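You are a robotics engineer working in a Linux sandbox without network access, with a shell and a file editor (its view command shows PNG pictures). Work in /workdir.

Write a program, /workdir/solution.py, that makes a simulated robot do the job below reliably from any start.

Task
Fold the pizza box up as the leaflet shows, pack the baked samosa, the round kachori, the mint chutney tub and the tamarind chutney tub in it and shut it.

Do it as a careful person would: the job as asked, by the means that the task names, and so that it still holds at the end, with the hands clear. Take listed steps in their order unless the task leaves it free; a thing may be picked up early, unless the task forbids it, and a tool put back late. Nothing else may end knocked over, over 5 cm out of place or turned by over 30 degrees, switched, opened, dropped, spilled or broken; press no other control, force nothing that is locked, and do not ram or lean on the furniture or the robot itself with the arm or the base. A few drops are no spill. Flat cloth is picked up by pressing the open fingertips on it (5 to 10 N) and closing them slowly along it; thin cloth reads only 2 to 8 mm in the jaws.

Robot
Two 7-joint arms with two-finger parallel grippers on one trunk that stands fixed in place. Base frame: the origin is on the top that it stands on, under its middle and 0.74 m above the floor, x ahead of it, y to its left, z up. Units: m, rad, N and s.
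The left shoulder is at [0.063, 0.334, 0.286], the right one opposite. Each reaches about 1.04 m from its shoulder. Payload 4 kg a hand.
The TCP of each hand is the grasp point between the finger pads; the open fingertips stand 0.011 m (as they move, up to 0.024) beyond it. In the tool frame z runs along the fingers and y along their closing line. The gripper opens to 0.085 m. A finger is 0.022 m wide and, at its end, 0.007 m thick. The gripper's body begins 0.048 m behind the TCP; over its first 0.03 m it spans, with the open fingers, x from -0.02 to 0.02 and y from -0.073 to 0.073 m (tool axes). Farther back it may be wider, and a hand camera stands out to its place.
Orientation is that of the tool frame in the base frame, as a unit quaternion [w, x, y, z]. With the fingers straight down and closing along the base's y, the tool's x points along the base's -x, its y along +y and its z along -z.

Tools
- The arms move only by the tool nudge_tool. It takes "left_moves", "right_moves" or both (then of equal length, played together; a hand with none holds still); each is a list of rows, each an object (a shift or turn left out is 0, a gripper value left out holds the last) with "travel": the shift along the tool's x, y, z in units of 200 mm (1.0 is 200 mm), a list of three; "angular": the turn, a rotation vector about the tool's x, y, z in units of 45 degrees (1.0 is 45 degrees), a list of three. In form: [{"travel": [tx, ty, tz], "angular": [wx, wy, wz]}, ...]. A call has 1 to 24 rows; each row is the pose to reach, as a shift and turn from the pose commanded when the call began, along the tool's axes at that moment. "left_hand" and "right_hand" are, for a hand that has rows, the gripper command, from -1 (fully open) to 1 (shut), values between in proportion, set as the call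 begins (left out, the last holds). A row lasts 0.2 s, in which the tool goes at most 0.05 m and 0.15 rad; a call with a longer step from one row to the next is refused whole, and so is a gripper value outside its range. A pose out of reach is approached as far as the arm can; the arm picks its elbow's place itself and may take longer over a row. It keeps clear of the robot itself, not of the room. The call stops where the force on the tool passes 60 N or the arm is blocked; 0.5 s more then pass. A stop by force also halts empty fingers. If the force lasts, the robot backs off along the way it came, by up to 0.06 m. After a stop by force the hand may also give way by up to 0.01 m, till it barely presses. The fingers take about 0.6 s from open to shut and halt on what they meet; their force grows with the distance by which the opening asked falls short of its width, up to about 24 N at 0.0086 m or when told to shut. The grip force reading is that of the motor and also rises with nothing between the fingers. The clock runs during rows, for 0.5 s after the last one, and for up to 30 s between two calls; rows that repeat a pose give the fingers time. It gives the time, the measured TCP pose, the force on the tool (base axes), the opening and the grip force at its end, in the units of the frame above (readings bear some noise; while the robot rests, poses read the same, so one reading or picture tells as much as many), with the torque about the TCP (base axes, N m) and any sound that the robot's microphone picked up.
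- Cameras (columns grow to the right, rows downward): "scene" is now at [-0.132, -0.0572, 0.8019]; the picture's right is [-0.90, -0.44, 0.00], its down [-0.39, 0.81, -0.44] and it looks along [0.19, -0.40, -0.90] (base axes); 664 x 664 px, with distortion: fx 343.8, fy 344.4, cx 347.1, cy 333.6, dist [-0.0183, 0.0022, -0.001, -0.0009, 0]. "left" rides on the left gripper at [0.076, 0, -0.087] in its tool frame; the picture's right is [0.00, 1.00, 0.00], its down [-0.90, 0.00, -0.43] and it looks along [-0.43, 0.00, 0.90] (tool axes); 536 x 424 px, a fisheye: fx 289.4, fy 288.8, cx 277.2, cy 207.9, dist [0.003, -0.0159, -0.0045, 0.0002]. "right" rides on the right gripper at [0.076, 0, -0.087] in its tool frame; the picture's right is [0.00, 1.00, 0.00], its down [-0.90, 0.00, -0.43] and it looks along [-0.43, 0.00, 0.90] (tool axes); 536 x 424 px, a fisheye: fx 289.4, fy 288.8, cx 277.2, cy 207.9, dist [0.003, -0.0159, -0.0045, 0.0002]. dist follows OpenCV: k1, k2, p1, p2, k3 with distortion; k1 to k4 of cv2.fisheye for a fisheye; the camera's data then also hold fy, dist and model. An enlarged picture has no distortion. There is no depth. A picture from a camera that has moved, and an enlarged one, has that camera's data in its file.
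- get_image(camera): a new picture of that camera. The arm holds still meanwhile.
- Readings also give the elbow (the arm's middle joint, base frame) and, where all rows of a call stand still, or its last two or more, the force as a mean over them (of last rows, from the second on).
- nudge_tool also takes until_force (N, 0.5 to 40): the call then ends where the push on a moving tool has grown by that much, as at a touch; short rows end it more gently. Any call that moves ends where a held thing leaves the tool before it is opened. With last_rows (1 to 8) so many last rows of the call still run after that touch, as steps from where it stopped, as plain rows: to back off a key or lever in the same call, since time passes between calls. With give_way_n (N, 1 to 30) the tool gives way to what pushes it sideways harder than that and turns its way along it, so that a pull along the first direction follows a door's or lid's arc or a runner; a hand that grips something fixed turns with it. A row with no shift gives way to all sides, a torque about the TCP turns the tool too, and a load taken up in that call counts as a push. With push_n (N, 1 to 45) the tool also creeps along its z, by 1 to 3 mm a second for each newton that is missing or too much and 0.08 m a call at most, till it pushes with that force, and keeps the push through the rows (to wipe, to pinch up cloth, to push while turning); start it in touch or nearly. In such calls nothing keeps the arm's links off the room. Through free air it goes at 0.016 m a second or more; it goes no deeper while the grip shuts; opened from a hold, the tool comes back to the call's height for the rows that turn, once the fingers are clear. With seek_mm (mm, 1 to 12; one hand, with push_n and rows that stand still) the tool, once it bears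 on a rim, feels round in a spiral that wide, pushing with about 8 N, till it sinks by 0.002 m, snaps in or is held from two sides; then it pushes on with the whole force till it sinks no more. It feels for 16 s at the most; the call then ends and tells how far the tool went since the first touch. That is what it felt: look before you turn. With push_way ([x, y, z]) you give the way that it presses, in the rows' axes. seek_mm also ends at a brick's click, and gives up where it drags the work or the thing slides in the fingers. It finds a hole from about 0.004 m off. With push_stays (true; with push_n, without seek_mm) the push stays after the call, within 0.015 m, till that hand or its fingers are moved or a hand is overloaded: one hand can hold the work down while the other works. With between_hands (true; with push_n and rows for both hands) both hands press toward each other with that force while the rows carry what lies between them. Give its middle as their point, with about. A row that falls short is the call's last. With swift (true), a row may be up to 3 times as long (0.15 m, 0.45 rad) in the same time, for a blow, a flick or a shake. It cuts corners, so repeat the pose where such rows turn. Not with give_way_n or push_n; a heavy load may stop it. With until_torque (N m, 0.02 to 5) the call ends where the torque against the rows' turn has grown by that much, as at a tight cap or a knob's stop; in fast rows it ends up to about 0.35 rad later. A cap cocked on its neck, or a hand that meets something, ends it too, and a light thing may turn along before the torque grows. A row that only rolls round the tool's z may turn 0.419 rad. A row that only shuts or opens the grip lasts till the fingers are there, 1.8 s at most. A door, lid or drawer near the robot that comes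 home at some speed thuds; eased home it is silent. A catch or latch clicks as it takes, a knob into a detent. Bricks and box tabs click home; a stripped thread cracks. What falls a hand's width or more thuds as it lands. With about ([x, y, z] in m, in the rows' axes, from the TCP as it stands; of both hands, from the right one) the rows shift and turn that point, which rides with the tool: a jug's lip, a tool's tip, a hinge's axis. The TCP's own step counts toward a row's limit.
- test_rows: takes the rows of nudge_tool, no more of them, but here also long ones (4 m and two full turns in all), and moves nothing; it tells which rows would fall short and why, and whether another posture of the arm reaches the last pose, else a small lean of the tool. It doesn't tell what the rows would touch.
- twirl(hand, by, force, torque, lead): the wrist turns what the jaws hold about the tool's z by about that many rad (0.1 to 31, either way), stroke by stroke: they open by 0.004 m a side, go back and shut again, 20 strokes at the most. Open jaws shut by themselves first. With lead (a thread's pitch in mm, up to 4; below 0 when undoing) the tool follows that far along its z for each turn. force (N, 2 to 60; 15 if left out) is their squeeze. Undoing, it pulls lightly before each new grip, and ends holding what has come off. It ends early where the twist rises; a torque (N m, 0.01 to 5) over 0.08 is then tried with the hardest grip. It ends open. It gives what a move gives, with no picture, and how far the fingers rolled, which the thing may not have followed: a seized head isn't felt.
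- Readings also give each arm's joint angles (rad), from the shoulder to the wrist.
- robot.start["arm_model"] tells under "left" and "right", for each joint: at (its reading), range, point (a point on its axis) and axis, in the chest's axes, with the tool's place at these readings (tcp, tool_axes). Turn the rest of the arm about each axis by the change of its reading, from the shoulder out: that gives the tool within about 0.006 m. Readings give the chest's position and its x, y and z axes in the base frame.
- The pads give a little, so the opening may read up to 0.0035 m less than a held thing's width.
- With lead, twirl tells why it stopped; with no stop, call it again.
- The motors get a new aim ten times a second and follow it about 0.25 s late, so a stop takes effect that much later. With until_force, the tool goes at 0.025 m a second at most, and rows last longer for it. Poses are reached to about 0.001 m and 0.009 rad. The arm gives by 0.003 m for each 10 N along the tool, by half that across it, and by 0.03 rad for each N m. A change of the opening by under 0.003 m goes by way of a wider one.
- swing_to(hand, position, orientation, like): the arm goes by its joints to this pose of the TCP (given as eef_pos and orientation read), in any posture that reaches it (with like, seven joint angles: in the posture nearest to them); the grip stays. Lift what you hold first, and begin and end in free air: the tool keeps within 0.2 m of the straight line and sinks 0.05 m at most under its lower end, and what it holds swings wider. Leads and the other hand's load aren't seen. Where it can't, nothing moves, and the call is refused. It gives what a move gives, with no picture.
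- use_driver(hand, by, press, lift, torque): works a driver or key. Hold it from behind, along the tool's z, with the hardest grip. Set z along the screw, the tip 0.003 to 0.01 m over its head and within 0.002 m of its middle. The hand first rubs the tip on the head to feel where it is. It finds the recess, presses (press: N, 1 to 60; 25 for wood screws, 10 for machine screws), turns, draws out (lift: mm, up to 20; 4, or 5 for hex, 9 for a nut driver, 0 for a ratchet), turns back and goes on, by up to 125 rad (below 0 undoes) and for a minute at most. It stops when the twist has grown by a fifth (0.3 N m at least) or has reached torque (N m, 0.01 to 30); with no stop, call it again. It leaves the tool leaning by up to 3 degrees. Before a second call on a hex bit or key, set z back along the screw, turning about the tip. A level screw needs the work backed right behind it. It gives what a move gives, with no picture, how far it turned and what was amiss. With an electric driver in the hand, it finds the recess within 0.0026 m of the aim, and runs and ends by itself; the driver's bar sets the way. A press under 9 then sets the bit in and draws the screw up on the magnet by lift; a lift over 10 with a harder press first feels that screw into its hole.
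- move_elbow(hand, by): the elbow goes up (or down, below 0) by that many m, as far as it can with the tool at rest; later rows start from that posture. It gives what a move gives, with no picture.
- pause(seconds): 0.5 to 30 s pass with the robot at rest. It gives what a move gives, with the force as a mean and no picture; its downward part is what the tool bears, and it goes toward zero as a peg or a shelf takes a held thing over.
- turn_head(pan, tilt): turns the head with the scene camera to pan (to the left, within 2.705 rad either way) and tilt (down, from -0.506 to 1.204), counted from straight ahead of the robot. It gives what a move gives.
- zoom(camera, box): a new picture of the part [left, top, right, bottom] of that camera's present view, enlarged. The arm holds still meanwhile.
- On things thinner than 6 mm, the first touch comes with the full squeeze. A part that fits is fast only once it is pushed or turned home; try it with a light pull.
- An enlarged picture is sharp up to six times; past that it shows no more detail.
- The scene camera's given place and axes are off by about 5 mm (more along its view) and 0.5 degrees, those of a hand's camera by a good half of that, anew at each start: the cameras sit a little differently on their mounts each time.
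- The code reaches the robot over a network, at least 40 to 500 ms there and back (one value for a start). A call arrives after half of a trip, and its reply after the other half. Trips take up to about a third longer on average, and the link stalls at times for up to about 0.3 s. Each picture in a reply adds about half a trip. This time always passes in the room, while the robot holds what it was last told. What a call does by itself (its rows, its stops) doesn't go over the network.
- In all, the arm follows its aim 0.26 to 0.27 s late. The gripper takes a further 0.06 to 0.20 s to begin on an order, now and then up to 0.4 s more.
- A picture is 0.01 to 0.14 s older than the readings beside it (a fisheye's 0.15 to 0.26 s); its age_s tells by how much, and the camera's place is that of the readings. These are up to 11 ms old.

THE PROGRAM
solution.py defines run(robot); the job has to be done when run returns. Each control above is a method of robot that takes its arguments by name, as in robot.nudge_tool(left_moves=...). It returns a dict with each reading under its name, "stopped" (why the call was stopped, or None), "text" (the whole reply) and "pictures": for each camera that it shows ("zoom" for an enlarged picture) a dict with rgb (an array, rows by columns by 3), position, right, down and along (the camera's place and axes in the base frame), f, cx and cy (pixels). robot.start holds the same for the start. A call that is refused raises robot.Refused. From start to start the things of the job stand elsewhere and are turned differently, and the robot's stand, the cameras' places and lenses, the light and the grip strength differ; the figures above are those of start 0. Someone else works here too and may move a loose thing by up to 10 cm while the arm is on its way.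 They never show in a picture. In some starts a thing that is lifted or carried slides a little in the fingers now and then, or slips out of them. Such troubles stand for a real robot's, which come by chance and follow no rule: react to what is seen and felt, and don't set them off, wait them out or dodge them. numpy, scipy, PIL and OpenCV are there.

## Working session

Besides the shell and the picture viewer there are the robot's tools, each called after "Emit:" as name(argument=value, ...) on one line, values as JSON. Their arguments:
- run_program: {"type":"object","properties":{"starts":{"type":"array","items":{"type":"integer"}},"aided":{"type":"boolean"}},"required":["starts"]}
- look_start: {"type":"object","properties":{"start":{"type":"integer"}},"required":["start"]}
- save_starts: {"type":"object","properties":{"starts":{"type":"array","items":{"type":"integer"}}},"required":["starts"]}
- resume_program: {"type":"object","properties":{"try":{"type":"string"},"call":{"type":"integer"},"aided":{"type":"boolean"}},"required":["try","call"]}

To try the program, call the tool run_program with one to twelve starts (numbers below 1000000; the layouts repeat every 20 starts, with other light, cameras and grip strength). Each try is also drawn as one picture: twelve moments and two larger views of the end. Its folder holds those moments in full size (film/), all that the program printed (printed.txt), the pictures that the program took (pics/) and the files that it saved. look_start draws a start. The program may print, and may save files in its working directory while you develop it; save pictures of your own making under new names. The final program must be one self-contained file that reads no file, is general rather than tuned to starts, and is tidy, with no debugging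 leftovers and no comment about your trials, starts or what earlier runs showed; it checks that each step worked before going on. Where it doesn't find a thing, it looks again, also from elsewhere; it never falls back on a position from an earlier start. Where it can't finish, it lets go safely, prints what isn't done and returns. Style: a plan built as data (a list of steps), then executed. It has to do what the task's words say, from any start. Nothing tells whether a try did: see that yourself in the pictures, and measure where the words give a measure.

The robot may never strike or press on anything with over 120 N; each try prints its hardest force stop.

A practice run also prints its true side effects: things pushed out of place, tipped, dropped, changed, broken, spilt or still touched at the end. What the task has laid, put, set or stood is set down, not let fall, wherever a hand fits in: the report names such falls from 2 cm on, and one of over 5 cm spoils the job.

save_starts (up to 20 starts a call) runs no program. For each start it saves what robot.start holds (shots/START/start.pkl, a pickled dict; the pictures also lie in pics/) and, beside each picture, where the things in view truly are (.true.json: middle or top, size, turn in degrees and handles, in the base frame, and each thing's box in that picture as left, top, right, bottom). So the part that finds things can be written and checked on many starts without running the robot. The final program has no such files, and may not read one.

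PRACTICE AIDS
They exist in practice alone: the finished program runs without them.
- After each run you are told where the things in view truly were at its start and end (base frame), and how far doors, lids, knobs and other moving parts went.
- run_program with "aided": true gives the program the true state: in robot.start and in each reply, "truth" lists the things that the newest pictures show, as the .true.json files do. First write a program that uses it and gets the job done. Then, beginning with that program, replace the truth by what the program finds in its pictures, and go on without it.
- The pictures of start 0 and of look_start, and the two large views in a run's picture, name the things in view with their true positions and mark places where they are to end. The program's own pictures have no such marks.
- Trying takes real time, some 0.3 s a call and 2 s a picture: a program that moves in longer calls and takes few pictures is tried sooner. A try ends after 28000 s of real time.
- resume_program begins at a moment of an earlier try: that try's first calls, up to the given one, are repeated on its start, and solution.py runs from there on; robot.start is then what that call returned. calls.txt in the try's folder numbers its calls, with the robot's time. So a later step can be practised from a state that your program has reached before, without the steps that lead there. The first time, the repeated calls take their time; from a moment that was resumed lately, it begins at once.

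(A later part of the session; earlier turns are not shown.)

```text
truly, at the start (base frame, m): pizza box middle [0.246, -0.214, 0.002], turned -4.0 degrees; baked samosa middle [0.037, 0.167, 0.013], turned -169.0 degrees; pizza box inside top [0.246, -0.212, 0.003], turned -4.0 degrees; round kachori middle [0.287, 0.276, 0.014], turned 102.0 degrees; mint chutney tub middle [0.167, 0.204, 0.016], turned -11.0 degrees; tamarind chutney tub middle [0.356, 0.193, 0.016], turned -114.0 degrees; pizza box right lid wing middle [0.369, 0.021, 0.002], turned to 0.0 degrees (shut 90.0, open 0.0); pizza box right back ear middle [0.371, -0.1, 0.002], turned to 0.0 degrees (shut 90.0, open 0.0); pizza box lid middle [0.262, 0.025, 0.002], turned to 0.0 degrees (shut 90.0, open 0.0); pizza box back wall middle [0.254, -0.092, 0.002], turned to -0.0 degrees (shut 90.0, open 0.0); pizza box lid flap middle [0.27, 0.137, 0.002], turned to 0.0 degrees (shut 90.0, open 0.0); pink cone lid middle [0.295, 0.425, 0.01], turned 90.0 degrees; pizza box right side middle [0.363, -0.222, 0.002], turned to 0.0 degrees (shut 90.0, open 0.0); rose kulfi cone middle [0.19, 0.34, 0.056], turned 90.0 degrees; pizza box left lid wing middle [0.156, 0.036, 0.002], turned to 0.0 degrees (shut 90.0, open 0.0); mango kulfi cone middle [0.19, 0.405, 0.056], turned 90.0 degrees
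truly, at the end (base frame, m): pizza box middle [0.187, 0.114, 0.002], turned -119.0 degrees; baked samosa middle [0.277, 0.259, 0.013], turned -165.0 degrees; pizza box inside top [0.188, 0.113, 0.003], turned -119.0 degrees; round kachori middle [0.187, -0.356, 0.014], turned 113.0 degrees; mint chutney tub middle [0.251, -0.453, 0.016], turned -9.0 degrees; tamarind chutney tub middle [0.252, -0.601, 0.016], turned -115.0 degrees; pizza box right side middle [0.143, 0.033, 0.027], turned to 90.1 degrees (shut 90.0, open 0.0); pizza box right back ear middle [0.236, 0.014, 0.027], turned to 94.2 degrees (shut 90.0, open 0.0); pizza box left back ear middle [0.294, 0.127, 0.027], turned to 102.2 degrees (shut 90.0, open 0.0); pizza box left side middle [0.231, 0.194, 0.027], turned to 89.5 degrees (shut 90.0, open 0.0); pizza box left lid wing middle [0.433, 0.073, 0.049], turned to 99.5 degrees (shut 90.0, open 0.0); pizza box right front ear middle [0.074, 0.105, 0.027], turned to 87.2 degrees (shut 90.0, open 0.0); pizza box inner wall middle [0.095, 0.164, 0.054], turned to 63.4 degrees (shut 90.0, open 0.0); rose kulfi cone middle [0.19, 0.34, 0.056], turned 90.0 degrees; pizza box back wall middle [0.294, 0.055, 0.006], turned to 9.2 degrees (shut 90.0, open 0.0); pizza box right lid wing middle [0.353, -0.073, 0.049], turned to 99.8 degrees (shut 90.0, open 0.0)
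truly, parts that move: pizza box right lid wing turns from 90 (shut) to 0 (open) degrees: 0 at the start, 0 to 172 on the way, 99.8 at the end; pizza box right back ear turns from 90 (shut) to 0 (open) degrees: 0 at the start, -78.9 to 160.3 on the way, 94.2 at the end; pizza box lid turns from 90 (shut) to 0 (open) degrees: 0 at the start, -0.2 to 10.3 on the way, 3.2 at the end; pizza box back wall turns from 90 (shut) to 0 (open) degrees: -0 at the start, -0 to 88.2 on the way, 9.2 at the end; pizza box lid flap turns from 90 (shut) to 0 (open) degrees: 0 at the start, 0 to 143.1 on the way, 64.1 at the end; pizza box right side turns from 90 (shut) to 0 (open) degrees: 0 at the start, 0 to 161.5 on the way, 90.1 at the end; pizza box left lid wing turns from 90 (shut) to 0 (open) degrees: 0 at the start, 0 to 172 on the way, 99.5 at the end; pizza box left back ear turns from 90 (shut) to 0 (open) degrees: 0 at the start, -78.9 to 172 on the way, 102.2 at the end
Setback: the tamarind chutney tub is not where it was seen
Setback: the tamarind chutney tub is not where it was seen
Setback: the tamarind chutney tub is not where it was seen
Setback: the left back ear did not stay folded
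Setback: the flap did not stay folded
Setback: its edge slipped off the finger
Setback: the flap did not stay folded
Setback: the panel's edge was not felt
Setback: the flap did not stay folded
Setback: the flap did not stay folded
Setback: the flap did not stay folded
Setback: the flap did not stay folded
Setback: the panel's edge was not felt
Setback: the flap did not stay folded
Setback: the flap did not stay folded
Setback: the flap did not stay folded
Setback: the flap did not stay folded
Setback: the flap did not stay folded
Setback: the flap did not stay folded
Setback: the panel's edge was not felt
Setback: the flap did not stay folded
Setback: the flap did not stay folded
Setback: the flap did not stay folded
Setback: the flap did not stay folded
Setback: the flap did not stay folded
Stopped: the flap did not stay folded. Not done: fold the flap, pack the baked samosa, pack the round kachori, pack the mint chutney tub, pack the tamarind chutney tub, fold the lid

start 128: the program ran to its end; ended at 705 s after 322 calls; force stops 0; side effects: none; picture: runs/043_start128/film.png
truly, at the start (base frame, m): pizza box middle [0.244, -0.487, 0.002], turned -162.0 degrees; baked samosa middle [0.236, -0.061, 0.013], turned 86.0 degrees; pizza box inside top [0.245, -0.488, 0.003], turned -162.0 degrees; round kachori middle [0.121, -0.23, 0.014], turned 93.0 degrees; mint chutney tub middle [0.336, -0.199, 0.016], turned 100.0 degrees; tamarind chutney tub middle [0.115, -0.156, 0.016], turned 0.0 degrees; pizza box left side middle [0.356, -0.451, 0.002], turned to 0.0 degrees (shut 90.0, open 0.0); rose kulfi cone middle [0.19, 0.04, 0.056], turned 90.0 degrees; pizza box left back ear middle [0.393, -0.567, 0.002], turned to 0.0 degrees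 (shut 90.0, open 0.0); mango kulfi cone middle [0.19, 0.105, 0.056], turned 90.0 degrees; pink cone lid middle [0.295, 0.125, 0.01], turned 90.0 degrees; pizza box left front ear middle [0.318, -0.334, 0.002], turned to -0.0 degrees (shut 90.0, open 0.0); chocolate kulfi cone middle [0.19, 0.17, 0.056], turned 90.0 degrees; pizza box back wall middle [0.281, -0.603, 0.002], turned to -0.0 degrees (shut 90.0, open 0.0); pizza box left lid wing middle [0.42, -0.685, 0.002], turned to 0.0 degrees (shut 90.0, open 0.0); brown cone lid middle [0.295, 0.215, 0.01], turned 90.0 degrees
truly, at the end (base frame, m): pizza box middle [0.854, -0.235, -0.689], turned -64.0 degrees; baked samosa middle [0.13, -0.06, 0.013], turned 90.0 degrees; pizza box inside top [0.853, -0.236, -0.691], turned -64.0 degrees; round kachori middle [0.121, -0.23, 0.014], turned 93.0 degrees; mint chutney tub middle [0.039, -0.12, 0.016], turned 100.0 degrees; tamarind chutney tub middle [0.115, -0.156, 0.016], turned 0.0 degrees; rose kulfi cone middle [0.19, 0.04, 0.056], turned 90.0 degrees; mango kulfi cone middle [0.19, 0.105, 0.056], turned 90.0 degrees; pink cone lid middle [0.295, 0.125, 0.01], turned 90.0 degrees
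truly, parts that move: pizza box left side turns from 90 (shut) to 0 (open) degrees: 0 at the start, 0 to 155.5 on the way, 89.5 at the end; pizza box left back ear turns from 90 (shut) to 0 (open) degrees: 0 at the start, -61.2 to 161.4 on the way, 82.9 at the end; pizza box left front ear turns from 90 (shut) to 0 (open) degrees: -0 at the start, -53.7 to 158.8 on the way, 81.9 at the end; pizza box back wall turns from 90 (shut) to 0 (open) degrees: -0 at the start, -3 to 0.2 on the way, -2.4 at the end; pizza box left lid wing turns from 90 (shut) to 0 (open) degrees: 0 at the start, -0.1 to 0 on the way, -0.1 at the end; pizza box front wall turns from 90 (shut) to 0 (open) degrees: -0 at the start, -0.9 to 0.7 on the way, -0.9 at the end; pizza box wall top turns from 90 (shut) to 0 (open) degrees: -0 at the start, -0 to 0.2 on the way, 0.2 at the end; pizza box inner wall turns from 90 (shut) to 0 (open) degrees: 0 at the start, 0 to 0.1 on the way, 0.1 at the end
Setback: the box did not slide into place
Setback: the box is not in sight
Stopped: the box is not in sight. Not done: fold the front wall, fold the left back ear, fold the right back ear, fold the back wall, fold the left wing, fold the right wing, fold the flap, pack the baked samosa, pack the round kachori, pack the mint chutney tub, pack the tamarind chutney tub, fold the lid

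start 120: the program ran to its end; ended at 1456 s after 697 calls; force stops 0; side effects: none; picture: runs/043_start120/film.png
truly, at the start (base frame, m): pizza box middle [0.184, -0.682, 0.002], turned -174.0 degrees; baked samosa middle [0.186, -0.438, 0.013], turned 79.0 degrees; pizza box inside top [0.184, -0.684, 0.003], turned -174.0 degrees; round kachori middle [0.326, -0.357, 0.014], turned 140.0 degrees; mint chutney tub middle [0.261, -0.263, 0.016], turned -21.0 degrees; tamarind chutney tub middle [0.237, -0.346, 0.016], turned 64.0 degrees; brown cone lid middle [0.295, 0.015, 0.01], turned 90.0 degrees; pink cone lid middle [0.295, -0.075, 0.01], turned 90.0 degrees; chocolate kulfi cone middle [0.19, -0.03, 0.056], turned 90.0 degrees; pistachio kulfi cone middle [0.19, 0.035, 0.056], turned 90.0 degrees; mango kulfi cone middle [0.19, -0.095, 0.056], turned 90.0 degrees; jamun kulfi cone middle [0.19, 0.1, 0.056], turned 90.0 degrees; rose kulfi cone middle [0.19, -0.16, 0.056], turned 90.0 degrees; cone holder middle [0.19, -0.03, 0.026], turned 90.0 degrees; pizza box left front ear middle [0.288, -0.549, 0.002], turned to -0.0 degrees (shut 90.0, open 0.0); pizza box left side middle [0.301, -0.671, 0.002], turned to 0.0 degrees (shut 90.0, open 0.0)
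truly, at the end (base frame, m): pizza box middle [0.325, -0.38, 0.002], turned -38.0 degrees; baked samosa middle [0.071, -0.21, 0.013], turned 45.0 degrees; pizza box inside top [0.326, -0.379, 0.003], turned -38.0 degrees; round kachori middle [0.069, 0.086, 0.014], turned -175.0 degrees; mint chutney tub middle [0.07, -0.782, 0.016], turned -19.0 degrees; tamarind chutney tub middle [0.067, -0.117, 0.016], turned -26.0 degrees; pizza box left back ear middle [0.335, -0.264, 0.027], turned to 80.8 degrees (shut 90.0, open 0.0); pizza box right side middle [0.398, -0.437, 0.027], turned to 87.2 degrees (shut 90.0, open 0.0); pizza box inner wall middle [0.254, -0.471, 0.054], turned to 53.1 degrees (shut 90.0, open 0.0); pizza box right front ear middle [0.316, -0.496, 0.028], turned to 82.8 degrees (shut 90.0, open 0.0); rose kulfi cone middle [0.19, -0.16, 0.056], turned 90.0 degrees; pizza box right back ear middle [0.436, -0.342, 0.028], turned to 80.0 degrees (shut 90.0, open 0.0); mango kulfi cone middle [0.19, -0.095, 0.056], turned 90.0 degrees; pizza box left side middle [0.252, -0.324, 0.027], turned to 90.0 degrees (shut 90.0, open 0.0); pizza box back wall middle [0.4, -0.284, 0.002], turned to 0.1 degrees (shut 90.0, open 0.0); pizza box front wall middle [0.253, -0.472, 0.018], turned to 38.8 degrees (shut 90.0, open 0.0)
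truly, parts that move: pizza box left front ear turns from 90 (shut) to 0 (open) degrees: -0 at the start, -78.9 to 159.9 on the way, 87.3 at the end; pizza box left side turns from 90 (shut) to 0 (open) degrees: 0 at the start, 0 to 161.4 on the way, 90 at the end; pizza box inner wall turns from 90 (shut) to 0 (open) degrees: 0 at the start, 0 to 98.6 on the way, 53.1 at the end; pizza box wall top turns from 90 (shut) to 0 (open) degrees: -0 at the start, -0 to 97.8 on the way, 54.6 at the end; pizza box front wall turns from 90 (shut) to 0 (open) degrees: -0 at the start, -0 to 90.5 on the way, 38.8 at the end; pizza box left back ear turns from 90 (shut) to 0 (open) degrees: 0 at the start, -78.9 to 160 on the way, 80.8 at the end; pizza box back wall turns from 90 (shut) to 0 (open) degrees: -0 at the start, -0.9 to 0.2 on the way, 0.1 at the end; pizza box right side turns from 90 (shut) to 0 (open) degrees: 0 at the start, 0 to 160.3 on the way, 87.2 at the end
Setback: its edge slipped off the finger
Setback: the right side did not stay folded
Setback: the left front ear did not stay folded
Setback: the left front ear did not stay folded
Setback: the front wall did not stay folded
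Setback: the front wall did not stay folded
Setback: the front wall did not stay folded
Setback: the front wall did not stay folded
Setback: the front wall did not stay folded
Setback: the front wall did not stay folded
Setback: the front wall did not stay folded
Setback: the front wall did not stay folded
Setback: the front wall did not stay folded
Setback: the front wall did not stay folded
Stopped: there is no place where the hands can work on the front wall. Not done: fold the front wall, fold the left back ear, fold the right back ear, fold the back wall, fold the left wing, fold the right wing, fold the flap, pack the baked samosa, pack the round kachori, pack the mint chutney tub, pack the tamarind chutney tub, fold the lid

start 131: the program ran to its end; ended at 1943 s after 980 calls; force stops 1, the hardest at 66 N; side effects: tamarind chutney tub was let fall 4 cm into its place; picture: runs/043_start131/film.png
truly, at the start (base frame, m): pizza box middle [0.233, 0.261, 0.002], turned 1.0 degrees; baked samosa middle [0.12, 0.08, 0.013], turned 83.0 degrees; pizza box inside top [0.233, 0.262, 0.003], turned 1.0 degrees; round kachori middle [0.149, -0.204, 0.014], turned -114.0 degrees; mint chutney tub middle [0.113, -0.043, 0.016], turned 100.0 degrees; tamarind chutney tub middle [0.203, -0.103, 0.016], turned -165.0 degrees; box leaflet middle [0.512, 0.138, 0.133], turned -90.0 degrees; pizza box right front ear middle [0.351, 0.139, 0.002], turned to -0.0 degrees (shut 90.0, open 0.0); pizza box inner wall middle [0.235, 0.081, 0.002], turned to 0.0 degrees (shut 90.0, open 0.0); pizza box wall top middle [0.234, 0.109, 0.002], turned to 0.0 degrees (shut 90.0, open 0.0); pizza box right back ear middle [0.349, 0.384, 0.002],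 turned to 0.0 degrees (shut 90.0, open 0.0); pizza box right side middle [0.35, 0.262, 0.002], turned to -0.0 degrees (shut 90.0, open 0.0); pizza box front wall middle [0.234, 0.138, 0.002], turned to -0.0 degrees (shut 90.0, open 0.0); pizza box right lid wing middle [0.338, 0.504, 0.002], turned to 0.0 degrees (shut 90.0, open 0.0); pizza box back wall middle [0.232, 0.383, 0.002], turned to 0.0 degrees (shut 90.0, open 0.0); pizza box lid middle [0.231, 0.5, 0.002], turned to -0.0 degrees (shut 90.0, open 0.0)
truly, at the end (base frame, m): pizza box middle [0.283, 0.017, 0.002], turned -157.0 degrees; baked samosa middle [0.065, -0.14, 0.013], turned 58.0 degrees; pizza box inside top [0.283, 0.016, 0.003], turned -157.0 degrees; round kachori middle [0.232, 0.038, 0.017], turned 165.0 degrees; mint chutney tub middle [0.252, -0.005, 0.019], turned -44.0 degrees; tamarind chutney tub middle [0.288, 0.096, 0.019], turned 177.0 degrees; pizza box right side middle [0.199, -0.019, 0.027], turned to 90.9 degrees (shut 90.0, open 0.0); pizza box right back ear middle [0.26, -0.089, 0.027], turned to 99.2 degrees (shut 90.0, open 0.0); pizza box left lid wing middle [0.455, -0.171, 0.029], turned to 99.5 degrees (shut 90.0, open 0.0); pizza box right lid wing middle [0.301, -0.237, 0.029], turned to 99.9 degrees (shut 90.0, open 0.0); rose kulfi cone middle [0.16, -0.39, 0.056], turned -90.0 degrees; pizza box lid middle [0.377, -0.202, 0.009], turned to 4.1 degrees (shut 90.0, open 0.0); pizza box left back ear middle [0.375, -0.037, 0.027], turned to 103.2 degrees (shut 90.0, open 0.0); pizza box back wall middle [0.331, -0.095, 0.002], turned to 0.5 degrees (shut 90.0, open 0.0); pizza box right front ear middle [0.188, 0.079, 0.027], turned to 87.5 degrees (shut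 90.0, open 0.0); pizza box lid flap middle [0.418, -0.297, 0.034], turned to 51.1 degrees (shut 90.0, open 0.0)
truly, parts that move: pizza box right front ear turns from 90 (shut) to 0 (open) degrees: -0 at the start, -75.4 to 160.4 on the way, 87.5 at the end; pizza box inner wall turns from 90 (shut) to 0 (open) degrees: 0 at the start, 0 to 107.7 on the way, 63.6 at the end; pizza box wall top turns from 90 (shut) to 0 (open) degrees: 0 at the start, -0.1 to 97.8 on the way, 53.4 at the end; pizza box right back ear turns from 90 (shut) to 0 (open) degrees: 0 at the start, -78.9 to 168.9 on the way, 99.2 at the end; pizza box right side turns from 90 (shut) to 0 (open) degrees: -0 at the start, -0 to 161.2 on the way, 90.9 at the end; pizza box front wall turns from 90 (shut) to 0 (open) degrees: -0 at the start, -0 to 90.5 on the way, 40.3 at the end; pizza box right lid wing turns from 90 (shut) to 0 (open) degrees: 0 at the start, -0.1 to 172 on the way, 99.9 at the end; pizza box back wall turns from 90 (shut) to 0 (open) degrees: 0 at the start, -0.9 to 29.7 on the way, 0.5 at the end
Setback: the panel's edge was not felt
Setback: the back wall did not stay folded
Setback: the hands have no room to fold the right back ear
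Setback: the back wall did not stay folded
Setback: the back wall did not stay folded
Setback: the mint chutney tub is not where it was seen
Setback: the flap did not stay folded
Setback: the panel's edge was not felt
Setback: the right wing did not stay folded
Setback: the panel's edge was not felt
Setback: the right wing did not stay folded
Setback: the right hand did not arrive: stopped in row 12 (right hand): the held thing left the tool; the commanded pose is now the measured one
Setback: the left hand did not arrive: stopped in row 3 (left hand): the force on the tool passed its limit at 66 N (the readings are from after the stop); the commanded pose is now the measured one
Setback: no hand can slide the box
Setback: no hand can slide the box
Setback: no hand can slide the box
Setback: no hand can slide the box
Setback: no hand can slide the box
Setback: no hand can slide the box
Setback: no hand can slide the box
Setback: no hand can slide the box
Setback: no hand can slide the box
Setback: no hand can slide the box
Setback: no hand can slide the box
Stopped: no hand can slide the box. Not done: pack the tamarind chutney tub, fold the lid

start 126: the program ran to its end; ended at 1605 s after 787 calls; force stops 10, the hardest at 71 N; side effects: none; picture: runs/043_start126/film.png
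truly, at the start (base frame, m): pizza box middle [0.229, -0.205, 0.002], turned 40.0 degrees; baked samosa middle [0.391, -0.587, 0.013], turned 84.0 degrees; pizza box inside top [0.227, -0.204, 0.003], turned 40.0 degrees; round kachori middle [0.312, -0.436, 0.014], turned -15.0 degrees; mint chutney tub middle [0.189, -0.515, 0.016], turned 85.0 degrees; tamarind chutney tub middle [0.439, -0.362, 0.016], turned 166.0 degrees; box leaflet middle [0.391, -0.011, 0.133], turned -50.0 degrees; rose kulfi cone middle [0.53, -0.587, 0.056], turned -45.0 degrees; mango kulfi cone middle [0.576, -0.633, 0.056], turned -45.0 degrees; chocolate kulfi cone middle [0.622, -0.679, 0.056], turned -45.0 degrees; pink cone lid middle [0.516, -0.721, 0.01], turned -45.0 degrees; pizza box right side middle [0.318, -0.129, 0.002], turned to 0.0 degrees (shut 90.0, open 0.0); pizza box right front ear middle [0.397, -0.223, 0.002], turned to -0.0 degrees (shut 90.0, open 0.0); cone holder middle [0.622, -0.679, 0.026], turned -45.0 degrees; pistachio kulfi cone middle [0.668, -0.725, 0.056], turned -45.0 degrees; brown cone lid middle [0.58, -0.785, 0.01], turned -45.0 degrees
truly, at the end (base frame, m): pizza box middle [0.326, -0.338, 0.002], turned 43.0 degrees; baked samosa middle [0.815, -0.489, 0.013], turned 119.0 degrees; pizza box inside top [0.325, -0.337, 0.003], turned 43.0 degrees; round kachori middle [0.102, 0.089, 0.014], turned -145.0 degrees; mint chutney tub middle [0.82, -0.33, 0.016], turned -1.0 degrees; tamarind chutney tub middle [0.73, -0.6, 0.016], turned 165.0 degrees; pizza box inner wall middle [0.398, -0.416, 0.059], turned to 47.6 degrees (shut 90.0, open 0.0); pizza box left back ear middle [0.213, -0.309, 0.026], turned to 80.0 degrees (shut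 90.0, open 0.0); pizza box right back ear middle [0.304, -0.224, 0.026], turned to 79.2 degrees (shut 90.0, open 0.0); pizza box lid middle [0.163, -0.164, 0.002], turned to -0.0 degrees (shut 90.0, open 0.0); pizza box back wall middle [0.243, -0.249, 0.002], turned to 0.0 degrees (shut 90.0, open 0.0); pizza box left side middle [0.26, -0.4, 0.027], turned to 91.9 degrees (shut 90.0, open 0.0); pizza box right side middle [0.392, -0.277, 0.027], turned to 91.9 degrees (shut 90.0, open 0.0); pizza box left front ear middle [0.345, -0.449, 0.026], turned to 88.5 degrees (shut 90.0, open 0.0); pizza box right front ear middle [0.435, -0.365, 0.026], turned to 88.5 degrees (shut 90.0, open 0.0); pizza box front wall middle [0.403, -0.421, 0.021], turned to 49.8 degrees (shut 90.0, open 0.0)
truly, parts that move: pizza box right side turns from 90 (shut) to 0 (open) degrees: 0 at the start, 0 to 156.6 on the way, 91.9 at the end; pizza box right front ear turns from 90 (shut) to 0 (open) degrees: -0 at the start, -57.4 to 160.7 on the way, 88.5 at the end; pizza box right back ear turns from 90 (shut) to 0 (open) degrees: 0 at the start, -64.9 to 155.2 on the way, 79.2 at the end; pizza box right lid wing turns from 90 (shut) to 0 (open) degrees: 0 at the start, 0 to 0.2 on the way, 0.2 at the end; pizza box inner wall turns from 90 (shut) to 0 (open) degrees: 0 at the start, 0 to 77.3 on the way, 47.6 at the end; pizza box wall top turns from 90 (shut) to 0 (open) degrees: -0 at the start, -0 to 97.7 on the way, 54 at the end; pizza box front wall turns from 90 (shut) to 0 (open) degrees: -0 at the start, -0 to 90.6 on the way, 49.8 at the end; pizza box left front ear turns from 90 (shut) to 0 (open) degrees: -0 at the start, -71.7 to 157.5 on the way, 88.5 at the end

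Setback: the front wall did not stay folded
Setback: the left hand did not arrive: stopped in row 5 (left hand): the arm was blocked; the commanded pose is now the measured one
Setback: the front wall did not stay folded
Setback: the left hand did not arrive: stopped in row 5 (left hand): the arm was blocked; the commanded pose is now the measured one
Setback: the front wall did not stay folded
Setback: the left hand did not arrive: stopped in row 5 (left hand): the arm was blocked; the commanded pose is now the measured one
Setback: the front wall did not stay folded
Setback: the left hand did not arrive: stopped in row 5 (left hand): the arm was blocked; the commanded pose is now the measured one
Setback: the front wall did not stay folded
Setback: the left hand did not arrive: stopped in row 5 (left hand): the arm was blocked; the commanded pose is now the measured one
Setback: the front wall did not stay folded
Setback: the right hand did not arrive: stopped in row 4 (right hand): the force on the tool passed its limit at 68 N (the readings are from after the stop); the commanded pose is now the measured one
Setback: the front wall did not stay folded
Setback: the right hand did not arrive: stopped in row 4 (right hand): the force on the tool passed its limit at 68 N (the readings are from after the stop); the commanded pose is now the measured one
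Setback: the front wall did not stay folded
Setback: the right hand did not arrive: stopped in row 3 (right hand): the force on the tool passed its limit at 70 N (the readings are from after the stop); the commanded pose is now the measured one
Setback: the front wall did not stay folded
Setback: the right hand did not arrive: stopped in row 4 (right hand): the force on the tool passed its limit at 66 N (the readings are from after the stop); the commanded pose is now the measured one
Setback: the front wall did not stay folded
Setback: the right hand did not arrive: stopped in row 4 (right hand): the force on the tool passed its limit at 71 N (the readings are from after the stop); the commanded pose is now the measured one
Setback: the front wall did not stay folded
Stopped: there is no place where the hands can work on the front wall. Not done: fold the front wall, fold the left back ear, fold the right back ear, fold the back wall, fold the left wing, fold the right wing, fold the flap, pack the baked samosa, pack the round kachori, pack the mint chutney tub, pack the tamarind chutney tub, fold the lid

start 134: the program ran to its end; ended at 1309 s after 653 calls; force stops 1, the hardest at 74 N; side effects: home box left side is still touched; picture: runs/043_start134/film.png
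truly, at the start (base frame, m): pizza box middle [0.156, -0.715, 0.002], turned -174.0 degrees; baked samosa middle [0.256, -0.463, 0.013], turned -115.0 degrees; pizza box inside top [0.156, -0.717, 0.003], turned -174.0 degrees; round kachori middle [0.218, -0.264, 0.014], turned 96.0 degrees; mint chutney tub middle [0.351, -0.612, 0.016], turned 50.0 degrees; tamarind chutney tub middle [0.348, -0.452, 0.016], turned -151.0 degrees; brown cone lid middle [0.295, 0.015, 0.01], turned 90.0 degrees; chocolate kulfi cone middle [0.19, -0.03, 0.056], turned 90.0 degrees; pistachio kulfi cone middle [0.19, 0.035, 0.056], turned 90.0 degrees; pink cone lid middle [0.295, -0.075, 0.01], turned 90.0 degrees; mango kulfi cone middle [0.19, -0.095, 0.056], turned 90.0 degrees; jamun kulfi cone middle [0.19, 0.1, 0.056], turned 90.0 degrees; rose kulfi cone middle [0.19, -0.16, 0.056], turned 90.0 degrees; cone holder middle [0.19, -0.03, 0.026], turned 90.0 degrees; pizza box left front ear middle [0.261, -0.582, 0.002], turned to -0.0 degrees (shut 90.0, open 0.0); freezer stand middle [0.22, 0.276, 0.036], turned 90.0 degrees
truly, at the end (base frame, m): pizza box middle [0.294, -0.547, 0.164], turned -125.0 degrees; baked samosa middle [0.077, -0.157, 0.013], turned -76.0 degrees; pizza box inside top [0.294, -0.549, 0.164], turned -125.0 degrees; round kachori middle [0.13, -0.241, 0.014], turned 131.0 degrees; mint chutney tub middle [0.067, 0.088, 0.016], turned 51.0 degrees; tamarind chutney tub middle [0.367, 0.18, 0.016], turned -151.0 degrees; pizza box left side middle [0.308, -0.523, 0.275], turned to 30.6 degrees (shut 90.0, open 0.0); pizza box left front ear middle [0.218, -0.475, 0.264], turned to 78.8 degrees (shut 90.0, open 0.0); pizza box left back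 ear middle [0.359, -0.612, 0.275], turned to 79.9 degrees (shut 90.0, open 0.0); pizza box front wall middle [0.2, -0.476, 0.163], turned to 39.7 degrees (shut 90.0, open 0.0); pizza box inner wall middle [0.172, -0.502, 0.176], turned to 48.2 degrees (shut 90.0, open 0.0); pizza box wall top middle [0.173, -0.475, 0.168], turned to 49.3 degrees (shut 90.0, open 0.0); pizza box back wall middle [0.382, -0.631, 0.171], turned to -1.2 degrees (shut 90.0, open 0.0); pizza box right front ear middle [0.197, -0.514, 0.109], turned to 86.5 degrees (shut 90.0, open 0.0); pizza box right side middle [0.259, -0.589, 0.087], turned to 90.1 degrees (shut 90.0, open 0.0); pizza box right back ear middle [0.335, -0.65, 0.119], turned to 79.4 degrees (shut 90.0, open 0.0)
truly, parts that move: pizza box left front ear turns from 90 (shut) to 0 (open) degrees: -0 at the start, -78.9 to 156 on the way, 78.8 at the end; pizza box left side turns from 90 (shut) to 0 (open) degrees: 0 at the start, 0 to 161.3 on the way, 30.6 at the end; pizza box inner wall turns from 90 (shut) to 0 (open) degrees: 0 at the start, 0 to 97.3 on the way, 48.2 at the end; pizza box wall top turns from 90 (shut) to 0 (open) degrees: 0 at the start, 0 to 97.7 on the way, 49.3 at the end; pizza box front wall turns from 90 (shut) to 0 (open) degrees: -0 at the start, -0 to 90.5 on the way, 39.7 at the end; pizza box left back ear turns from 90 (shut) to 0 (open) degrees: 0 at the start, -78.8 to 158.3 on the way, 79.9 at the end; pizza box back wall turns from 90 (shut) to 0 (open) degrees: -0 at the start, -1.6 to 0.3 on the way, -1.2 at the end; pizza box left lid wing turns from 90 (shut) to 0 (open) degrees: 0 at the start, 0 to 0.1 on the way, 0 at the end
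Setback: its edge slipped off the finger
Setback: the right side did not stay folded
Setback: the front wall did not stay folded
Setback: the front wall did not stay folded
Setback: the front wall did not stay folded
Setback: the right hand did not arrive: stopped in row 3 (right hand): the force on the tool passed its limit at 74 N (the readings are from after the stop); the commanded pose is now the measured one
Setback: the front wall did not stay folded
Setback: the front wall did not stay folded
Setback: the front wall did not stay folded
Setback: the front wall did not stay folded
Setback: the front wall did not stay folded
Setback: the front wall did not stay folded
Setback: the box is not in sight
Stopped: the box is not in sight. Not done: fold the front wall, fold the left back ear, fold the right back ear, fold the back wall, fold the left wing, fold the right wing, fold the flap, pack the baked samosa, pack the round kachori, pack the mint chutney tub, pack the tamarind chutney tub, fold the lid

start 124: the program ran to its end; ended at 936 s after 418 calls; force stops 0; side effects: none; picture: runs/043_start124/film.png
truly, at the start (base frame, m): pizza box middle [0.242, -0.309, 0.002], turned -165.0 degrees; baked samosa middle [0.185, 0.033, 0.013], turned 23.0 degrees; pizza box inside top [0.243, -0.31, 0.003], turned -165.0 degrees; round kachori middle [0.094, -0.053, 0.014], turned 7.0 degrees; mint chutney tub middle [0.355, -0.079, 0.016], turned 98.0 degrees; tamarind chutney tub middle [0.19, 0.127, 0.016], turned 11.0 degrees; pizza box left lid wing middle [0.408, -0.516, 0.002], turned to 0.0 degrees (shut 90.0, open 0.0); pizza box left back ear middle [0.386, -0.397, 0.002], turned to 0.0 degrees (shut 90.0, open 0.0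); pizza box lid middle [0.303, -0.54, 0.002], turned to 0.0 degrees (shut 90.0, open 0.0); pizza box back wall middle [0.273, -0.427, 0.002], turned to -0.0 degrees (shut 90.0, open 0.0); pizza box lid flap middle [0.332, -0.649, 0.002], turned to 0.0 degrees (shut 90.0, open 0.0); pizza box right lid wing middle [0.201, -0.571, 0.002], turned to 0.0 degrees (shut 90.0, open 0.0); pizza box left side middle [0.356, -0.279, 0.002], turned to 0.0 degrees (shut 90.0, open 0.0); pizza box right back ear middle [0.16, -0.456, 0.002], turned to 0.0 degrees (shut 90.0, open 0.0); pizza box left front ear middle [0.324, -0.161, 0.002], turned to -0.0 degrees (shut 90.0, open 0.0); pizza box right side middle [0.129, -0.339, 0.002], turned to 0.0 degrees (shut 90.0, open 0.0)
truly, at the end (base frame, m): pizza box inside top [0.359, -0.187, 0.003], turned -174.0 degrees; pizza box lid middle [0.359, -0.192, 0.049], turned to 94.1 degrees (shut 90.0, open 0.0); pizza box wall top middle [0.35, -0.092, 0.053], turned to 85.7 degrees (shut 90.0, open 0.0); pizza box back wall middle [0.368, -0.282, 0.027], turned to 88.0 degrees (shut 90.0, open 0.0); pizza box right lid wing middle [0.276, -0.197, 0.029], turned to 101.0 degrees (shut 90.0, open 0.0); pizza box left lid wing middle [0.442, -0.181, 0.029], turned to 101.3 degrees (shut 90.0, open 0.0); pizza box inner wall middle [0.35, -0.096, 0.028], turned to 93.5 degrees (shut 90.0, open 0.0); pizza box lid flap middle [0.351, -0.1, 0.025], turned to 85.8 degrees (shut 90.0, open 0.0); pizza box right side middle [0.268, -0.194, 0.027], turned to 89.7 degrees (shut 90.0, open 0.0); pizza box front wall middle [0.349, -0.088, 0.027], turned to 89.5 degrees (shut 90.0, open 0.0); pizza box left side middle [0.45, -0.176, 0.027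], turned to 89.7 degrees (shut 90.0, open 0.0)
truly, parts that move: pizza box left lid wing turns from 90 (shut) to 0 (open) degrees: 0 at the start, 0 to 172 on the way, 101.3 at the end; pizza box left back ear turns from 90 (shut) to 0 (open) degrees: 0 at the start, -78.9 to 160.7 on the way, 91.7 at the end; pizza box lid turns from 90 (shut) to 0 (open) degrees: 0 at the start, -0.2 to 94.1 on the way, 94.1 at the end; pizza box back wall turns from 90 (shut) to 0 (open) degrees: -0 at the start, -0.2 to 90.6 on the way, 88 at the end; pizza box lid flap turns from 90 (shut) to 0 (open) degrees: 0 at the start, 0 to 113.4 on the way, 85.8 at the end; pizza box right lid wing turns from 90 (shut) to 0 (open) degrees: 0 at the start, 0 to 172 on the way, 101 at the end; pizza box left side turns from 90 (shut) to 0 (open) degrees: 0 at the start, 0 to 161.7 on the way, 89.7 at the end; pizza box right back ear turns from 90 (shut) to 0 (open) degrees: 0 at the start, -57.2 to 163.2 on the way, 93 at the end
The box is folded, packed and shut.

start 130: the program ran to its end; ended at 1449 s after 684 calls; force stops 0; side effects: none; picture: runs/043_start130/film.png
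truly, at the start (base frame, m): pizza box middle [0.264, -0.534, 0.002], turned -163.0 degrees; baked samosa middle [0.139, -0.104, 0.013], turned 7.0 degrees; pizza box inside top [0.265, -0.535, 0.003], turned -163.0 degrees; round kachori middle [0.263, -0.083, 0.014], turned 146.0 degrees; mint chutney tub middle [0.096, -0.23, 0.016], turned 35.0 degrees; tamarind chutney tub middle [0.239, -0.21, 0.016], turned -42.0 degrees; pizza box left back ear middle [0.412, -0.616, 0.002], turned to 0.0 degrees (shut 90.0, open 0.0); pizza box left side middle [0.377, -0.499, 0.002], turned to 0.0 degrees (shut 90.0, open 0.0); pizza box back wall middle [0.3, -0.651, 0.002], turned to -0.0 degrees (shut 90.0, open 0.0); pizza box left lid wing middle [0.438, -0.735, 0.002], turned to 0.0 degrees (shut 90.0, open 0.0); pizza box left front ear middle [0.341, -0.382, 0.002], turned to -0.0 degrees (shut 90.0, open 0.0); pizza box lid middle [0.334, -0.763, 0.002], turned to 0.0 degrees (shut 90.0, open 0.0); pizza box front wall middle [0.229, -0.417, 0.002], turned to -0.0 degrees (shut 90.0, open 0.0); pizza box wall top middle [0.22, -0.389, 0.002], turned to -0.0 degrees (shut 90.0, open 0.0); pizza box right back ear middle [0.188, -0.684, 0.002], turned to 0.0 degrees (shut 90.0, open 0.0); pizza box right side middle [0.152, -0.568, 0.002], turned to 0.0 degrees (shut 90.0, open 0.0)
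truly, at the end (base frame, m): pizza box inside top [0.333, -0.228, 0.003], turned -175.0 degrees; pizza box wall top middle [0.324, -0.133, 0.053], turned to 86.0 degrees (shut 90.0, open 0.0); pizza box lid middle [0.333, -0.233, 0.049], turned to 94.2 degrees (shut 90.0, open 0.0); pizza box inner wall middle [0.324, -0.137, 0.028], turned to 93.2 degrees (shut 90.0, open 0.0); pizza box front wall middle [0.323, -0.129, 0.027], turned to 89.5 degrees (shut 90.0, open 0.0); pizza box lid flap middle [0.324, -0.141, 0.025], turned to 85.6 degrees (shut 90.0, open 0.0); pizza box right lid wing middle [0.25, -0.238, 0.029], turned to 100.3 degrees (shut 90.0, open 0.0); pizza box left lid wing middle [0.416, -0.222, 0.029], turned to 100.4 degrees (shut 90.0, open 0.0); pizza box right side middle [0.241, -0.234, 0.027], turned to 89.7 degrees (shut 90.0, open 0.0); pizza box back wall middle [0.341, -0.323, 0.027], turned to 87.9 degrees (shut 90.0, open 0.0); pizza box left side middle [0.424, -0.217, 0.027], turned to 89.7 degrees (shut 90.0, open 0.0); rose kulfi cone middle [0.19, 0.04, 0.056], turned 90.0 degrees; mango kulfi cone middle [0.19, 0.105, 0.056], turned 90.0 degrees; pink cone lid middle [0.295, 0.125, 0.01], turned 90.0 degrees; chocolate kulfi cone middle [0.19, 0.17, 0.056], turned 90.0 degrees; cone holder middle [0.19, 0.17, 0.026], turned 90.0 degrees
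truly, parts that move: pizza box left back ear turns from 90 (shut) to 0 (open) degrees: 0 at the start, -62.2 to 160 on the way, 91.9 at the end; pizza box left side turns from 90 (shut) to 0 (open) degrees: 0 at the start, 0 to 155.8 on the way, 89.7 at the end; pizza box back wall turns from 90 (shut) to 0 (open) degrees: -0 at the start, -0.8 to 90.7 on the way, 87.9 at the end; pizza box left lid wing turns from 90 (shut) to 0 (open) degrees: 0 at the start, 0 to 172 on the way, 100.4 at the end; pizza box left front ear turns from 90 (shut) to 0 (open) degrees: -0 at the start, -54.7 to 155.7 on the way, 89.6 at the end; pizza box lid turns from 90 (shut) to 0 (open) degrees: 0 at the start, -0.2 to 94.2 on the way, 94.2 at the end; pizza box front wall turns from 90 (shut) to 0 (open) degrees: -0 at the start, -0 to 90.5 on the way, 89.5 at the end; pizza box wall top turns from 90 (shut) to 0 (open) degrees: -0 at the start, -0 to 97.2 on the way, 86 at the end
Setback: the back wall did not stay folded
Setback: the back wall did not stay folded
Setback: the back wall did not stay folded
Setback: the right back ear did not stay folded
Setback: the back wall did not stay folded
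Setback: the left hand did not arrive: stopped in row 1 (left hand): the arm was blocked; the commanded pose is now the measured one
Setback: the left wing did not stay folded
The box is folded, packed and shut.
```

```bash
cd /workdir/runs; cut -c1-260 043_start124/story.txt
```

```text
[58s] survey (0.246,-0.308,-165) 
        TRUE off [ 4.1 -0.4] 0.3 tilt 0  bs:6mm
[58s] snacks {'rk': '(0.095,-0.054,-33)', 'mct': '(0.357,-0.079,0)', 'bs': '(0.188,0.028,-6)', 'tct': '(0.190,0.127,0)'} edge -0.425 [-1. -0. -0.]
[58s] schedule cpu 13: 1 legs (0.318,-0.310,-165) ls,rs,lfe,rfe,lbe,rbe | 1 legs (0.360,-0.184,-177) fw,lbe,rbe,bw,lw,rw,f,bs,rk,mct,tct,l
[58s] transfer mint chutney tub (0.357,-0.079,0) to (0.340,0.120,0)
[96s]   set down (0.341,0.121,0) true [0.339, 0.119, 0.016] 0
[96s] slide to (0.318,-0.310,-165)
[123s]   look agree 1.00 cpu 0.1 pics 19 (0.308,-0.312,-166) 
        TRUE off [-2.9  1.8] -0.3 tilt 0  bs:6mm
[149s] calibrate 4 pics (0.309,-0.313,-166) 
        TRUE off [-1.5  0.4] -0.4 tilt 0  bs:6mm
[149s] fold left side worker right (0, 24, 0, 1) 0.033 holder ((np.float64(0.04), 0), 300, 37) 0.035 cpu 2.6
[216s]   look agree 1.00 cpu 0.4 pics 26 (0.309,-0.314,-166) ls=95 lfe=-46 lbe=-43
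        TRUE off [-2.   0.5] -0.1 tilt 0 ls=96 lfe=-45 lbe=-45 bs:6mm
[216s] fold right side worker right (0.06, -24, 0, 1) 0.006 holder ((np.float64(-0.04), -0.03), 0, 15) 0.036 cpu 0.5
[265s]   look agree 1.00 cpu 0.5 pics 29 (0.312,-0.315,-165) rs=93 rfe=-37 rbe=-30 ls=96 lfe=-46 lbe=-43
        TRUE off [-0.8  0.7] -0.4 tilt 0 rs=93 rfe=-36 rbe=-30 ls=96 lfe=-45 lbe=-45 bs:6mm
[265s] fold left front ear worker left ((20, 0), 1) 0.034 holder ((0, 0.03), 210, 15) 0.034 cpu 0.7
[308s]   look agree 1.00 cpu 0.4 pics 32 (0.312,-0.315,-165) rs=93 rfe=-36 rbe=-31 ls=85 lfe=83 lbe=-45
        TRUE off [-0.8  0.6] -0.3 tilt 0 rs=93 rfe=-36 rbe=-30 ls=85 lfe=81 lbe=-45 bs:6mm
[308s] fold right front ear worker left ((10, 0), -1) 0.043 holder ((0, 0.03), 60, 15) 0.033 cpu 0.7
[353s]   look agree 0.99 cpu 0.3 pics 35 (0.311,-0.315,-165) rs=86 rfe=87 rbe=-31 ls=84 lfe=83 lbe=-44
        TRUE off [-1.9  1. ] -0.4 tilt 0 rs=86 rfe=85 rbe=-30 ls=85 lfe=81 lbe=-45 bs:6mm
[353s] fold left back ear worker right ((30, 0), -1) 0.041 holder ((0, -0.03), 240, 15) 0.042 cpu 0.5
[387s]   look agree 1.00 cpu 0.3 pics 38 (0.312,-0.315,-165) rs=86 rfe=87 rbe=-30 ls=88 lfe=83 lbe=84
        TRUE off [-0.5  1.1] -0.2 tilt 0 rs=86 rfe=85 rbe=-30 ls=88 lfe=81 lbe=81 bs:6mm
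[387s] fold right back ear worker right ((30, 0), 1) 0.041 holder ((0, -0.03), 300, 15) 0.045 cpu 0.4
[425s]   look agree 1.00 cpu 0.3 pics 41 (0.313,-0.316,-165) rs=84 rfe=88 rbe=79 ls=88 lfe=83 lbe=84
        TRUE off [-1.1  1.4] -0.3 tilt 0 rs=85 rfe=85 rbe=83 ls=88 lfe=81 lbe=81 bs:6mm
[425s] slide to (0.360,-0.184,-177)
[442s]   look agree 1.00 cpu 0.1 pics 44 (0.358,-0.183,-176) rs=90 rfe=88 rbe=79 ls=87 lfe=84 lbe=82
        TRUE off [-1.1  0.2] -0.5 tilt 0 rs=90 rfe=84 rbe=83 ls=88 lfe=81 lbe=81 bs:9mm
[442s] fold front wall worker left (0, 24, 0, 1) 0.019 holder ((0.04, 0.05), 120, 15) 0.021 cpu 0.5
[518s]   look agree 0.97 cpu 0.4 pics 47 (0.356,-0.181,-174) fw=90 wt=90 iw=90 rs=90 rfe=90 rbe=80 ls=90 lfe=90 lbe=82
        TRUE off [-1.3  0.2] -0.7 tilt 0 fw=90 wt=86 iw=94 rs=90 rfe=84 rbe=83 ls=90 lfe=90 lbe=80 bs:8mm
[518s]   heard heard: click, click
[518s] fold left back ear worker right ((30, 0), -1) 0.041 holder ((0.04, 0), 0, 15) 0.045 cpu 0.5
[554s]   look agree 1.00 cpu 0.3 pics 50 (0.359,-0.182,-173) fw=90 wt=90 iw=90 rs=90 rfe=90 rbe=80 ls=90 lfe=90 lbe=99
        TRUE off [-1.1 -0.6] 0.1 tilt 0 fw=90 wt=86 iw=94 rs=90 rfe=90 rbe=83 ls=89 lfe=90 lbe=95 bs:9mm
[554s] fold right back ear worker right ((30, 0), 1) 0.039 holder ((-0.04, 0), 180, 15) 0.045 cpu 0.5
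[597s]   look agree 1.00 cpu 0.3 pics 53 (0.358,-0.182,-175) fw=90 wt=90 iw=90 rs=90 rfe=90 rbe=98 ls=90 lfe=90 lbe=98
        TRUE off [-0.9  0.2] 0.0 tilt 0 fw=89 wt=86 iw=94 rs=89 rfe=90 rbe=97 ls=89 lfe=90 lbe=95 bs:8mm
[597s] fold back wall worker right (-0.04, 0, 1, 35) 0.037 holder ((0, -0.01), 240, 27) 0.036 cpu 0.5
[636s]   look agree 1.00 cpu 0.7 pics 56 (0.358,-0.183,-175) fw=90 wt=90 iw=90 bw=29 l=11 f=6 rs=90 rfe=90 rbe=97 ls=90 lfe=90 lbe=97
        TRUE off [-0.8  0.2] 0.1 tilt 0 fw=89 wt=86 iw=94 bw=29 l=11 rs=89 rfe=90 rbe=97 ls=89 lfe=90 lbe=95 bs:9mm
[636s] fold left wing worker right (-0.035, 12, 0, 1) 0.036 holder ((0.085, -0.015), 300, 37) 0.032 cpu 0.6
[690s]   look agree 0.94 cpu 0.5 pics 59 (0.359,-0.184,-175) fw=90 wt=90 iw=90 bw=23 l=6 f=2 rs=90 rfe=90 rbe=97 ls=90 lfe=90 lbe=97 lw=95
        TRUE off [-1.1 -0.2] 0.2 tilt 0 fw=89 wt=86 iw=94 bw=29 l=7 rs=89 rfe=90 rbe=97 ls=89 lfe=90 lbe=95 lw=101 bs:9mm
[690s] fold right wing worker right (0.035, -24, 0, -1) 0.028 holder ((0.085, 0), 240, 46) 0.022 cpu 0.6
[738s]   look agree 1.00 cpu 0.5 pics 62 (0.358,-0.184,-175) fw=90 wt=90 iw=90 bw=17 l=11 f=5 rs=90 rfe=90 rbe=96 rw=100 ls=90 lfe=90 lbe=97 lw=100
        TRUE off [-0.8 -0.3] -0.4 tilt 0 fw=89 wt=86 iw=94 bw=22 l=7 rs=89 rfe=90 rbe=96 rw=101 ls=89 lfe=90 lbe=95 lw=101 bs:8mm
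[738s] fold flap worker right (0.0, -12, 0, 1) 0.036 holder ((0.085, -0.015), 240, 37) 0.040 cpu 0.6
[780s]   look agree 0.95 cpu 0.5 pics 65 (0.358,-0.186,-174) fw=90 wt=90 iw=90 bw=21 l=8 f=62 rs=90 rfe=90 rbe=97 rw=97 ls=90 lfe=90 lbe=96 lw=102
        TRUE off [-1.1 -0.4] 0.2 tilt 0 fw=89 wt=86 iw=94 bw=20 l=7 f=54 rs=89 rfe=90 rbe=96 rw=101 ls=89 lfe=90 lbe=95 lw=101 bs:8mm
[780s] transfer baked samosa (0.187,0.025,-7) to (0.397,-0.218,-174)
[807s]   set down (0.400,-0.213,-10) true [0.4, -0.207, 0.016] 0
[807s] transfer round kachori (0.094,-0.054,-12) to (0.319,-0.153,-174)
[828s]   set down (0.317,-0.152,-54) true [0.321, -0.154, 0.017] 0
[828s] transfer mint chutney tub (0.336,0.117,0) to (0.326,-0.225,-174)
[851s]   set down (0.326,-0.223,0) true [0.326, -0.224, 0.019] 0
[851s] transfer tamarind chutney tub (0.191,0.127,0) to (0.390,-0.146,-174)
[880s]   set down (0.388,-0.147,0) true [0.39, -0.146, 0.019] 0
[880s] fold lid worker right (0, -10, 1) 0.038 holder (0, -10, 1) 0.042 cpu 0.5
[935s]   look agree 1.00 cpu 0.9 pics 76 (0.358,-0.185,-174) fw=90 wt=90 iw=90 bw=88 l=88 f=88 rs=90 rfe=90 rbe=97 rw=97 ls=90 lfe=90 lbe=96 lw=102
        TRUE off [-0.9 -0.3] 0.3 tilt 0 fw=90 wt=86 iw=94 bw=88 l=94 f=86 rs=90 rfe=90 rbe=93 rw=101 ls=89 lfe=90 lbe=92 lw=101
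[935s] The box is folded, packed and shut.
[935s] cpu total 54 MB 692
```

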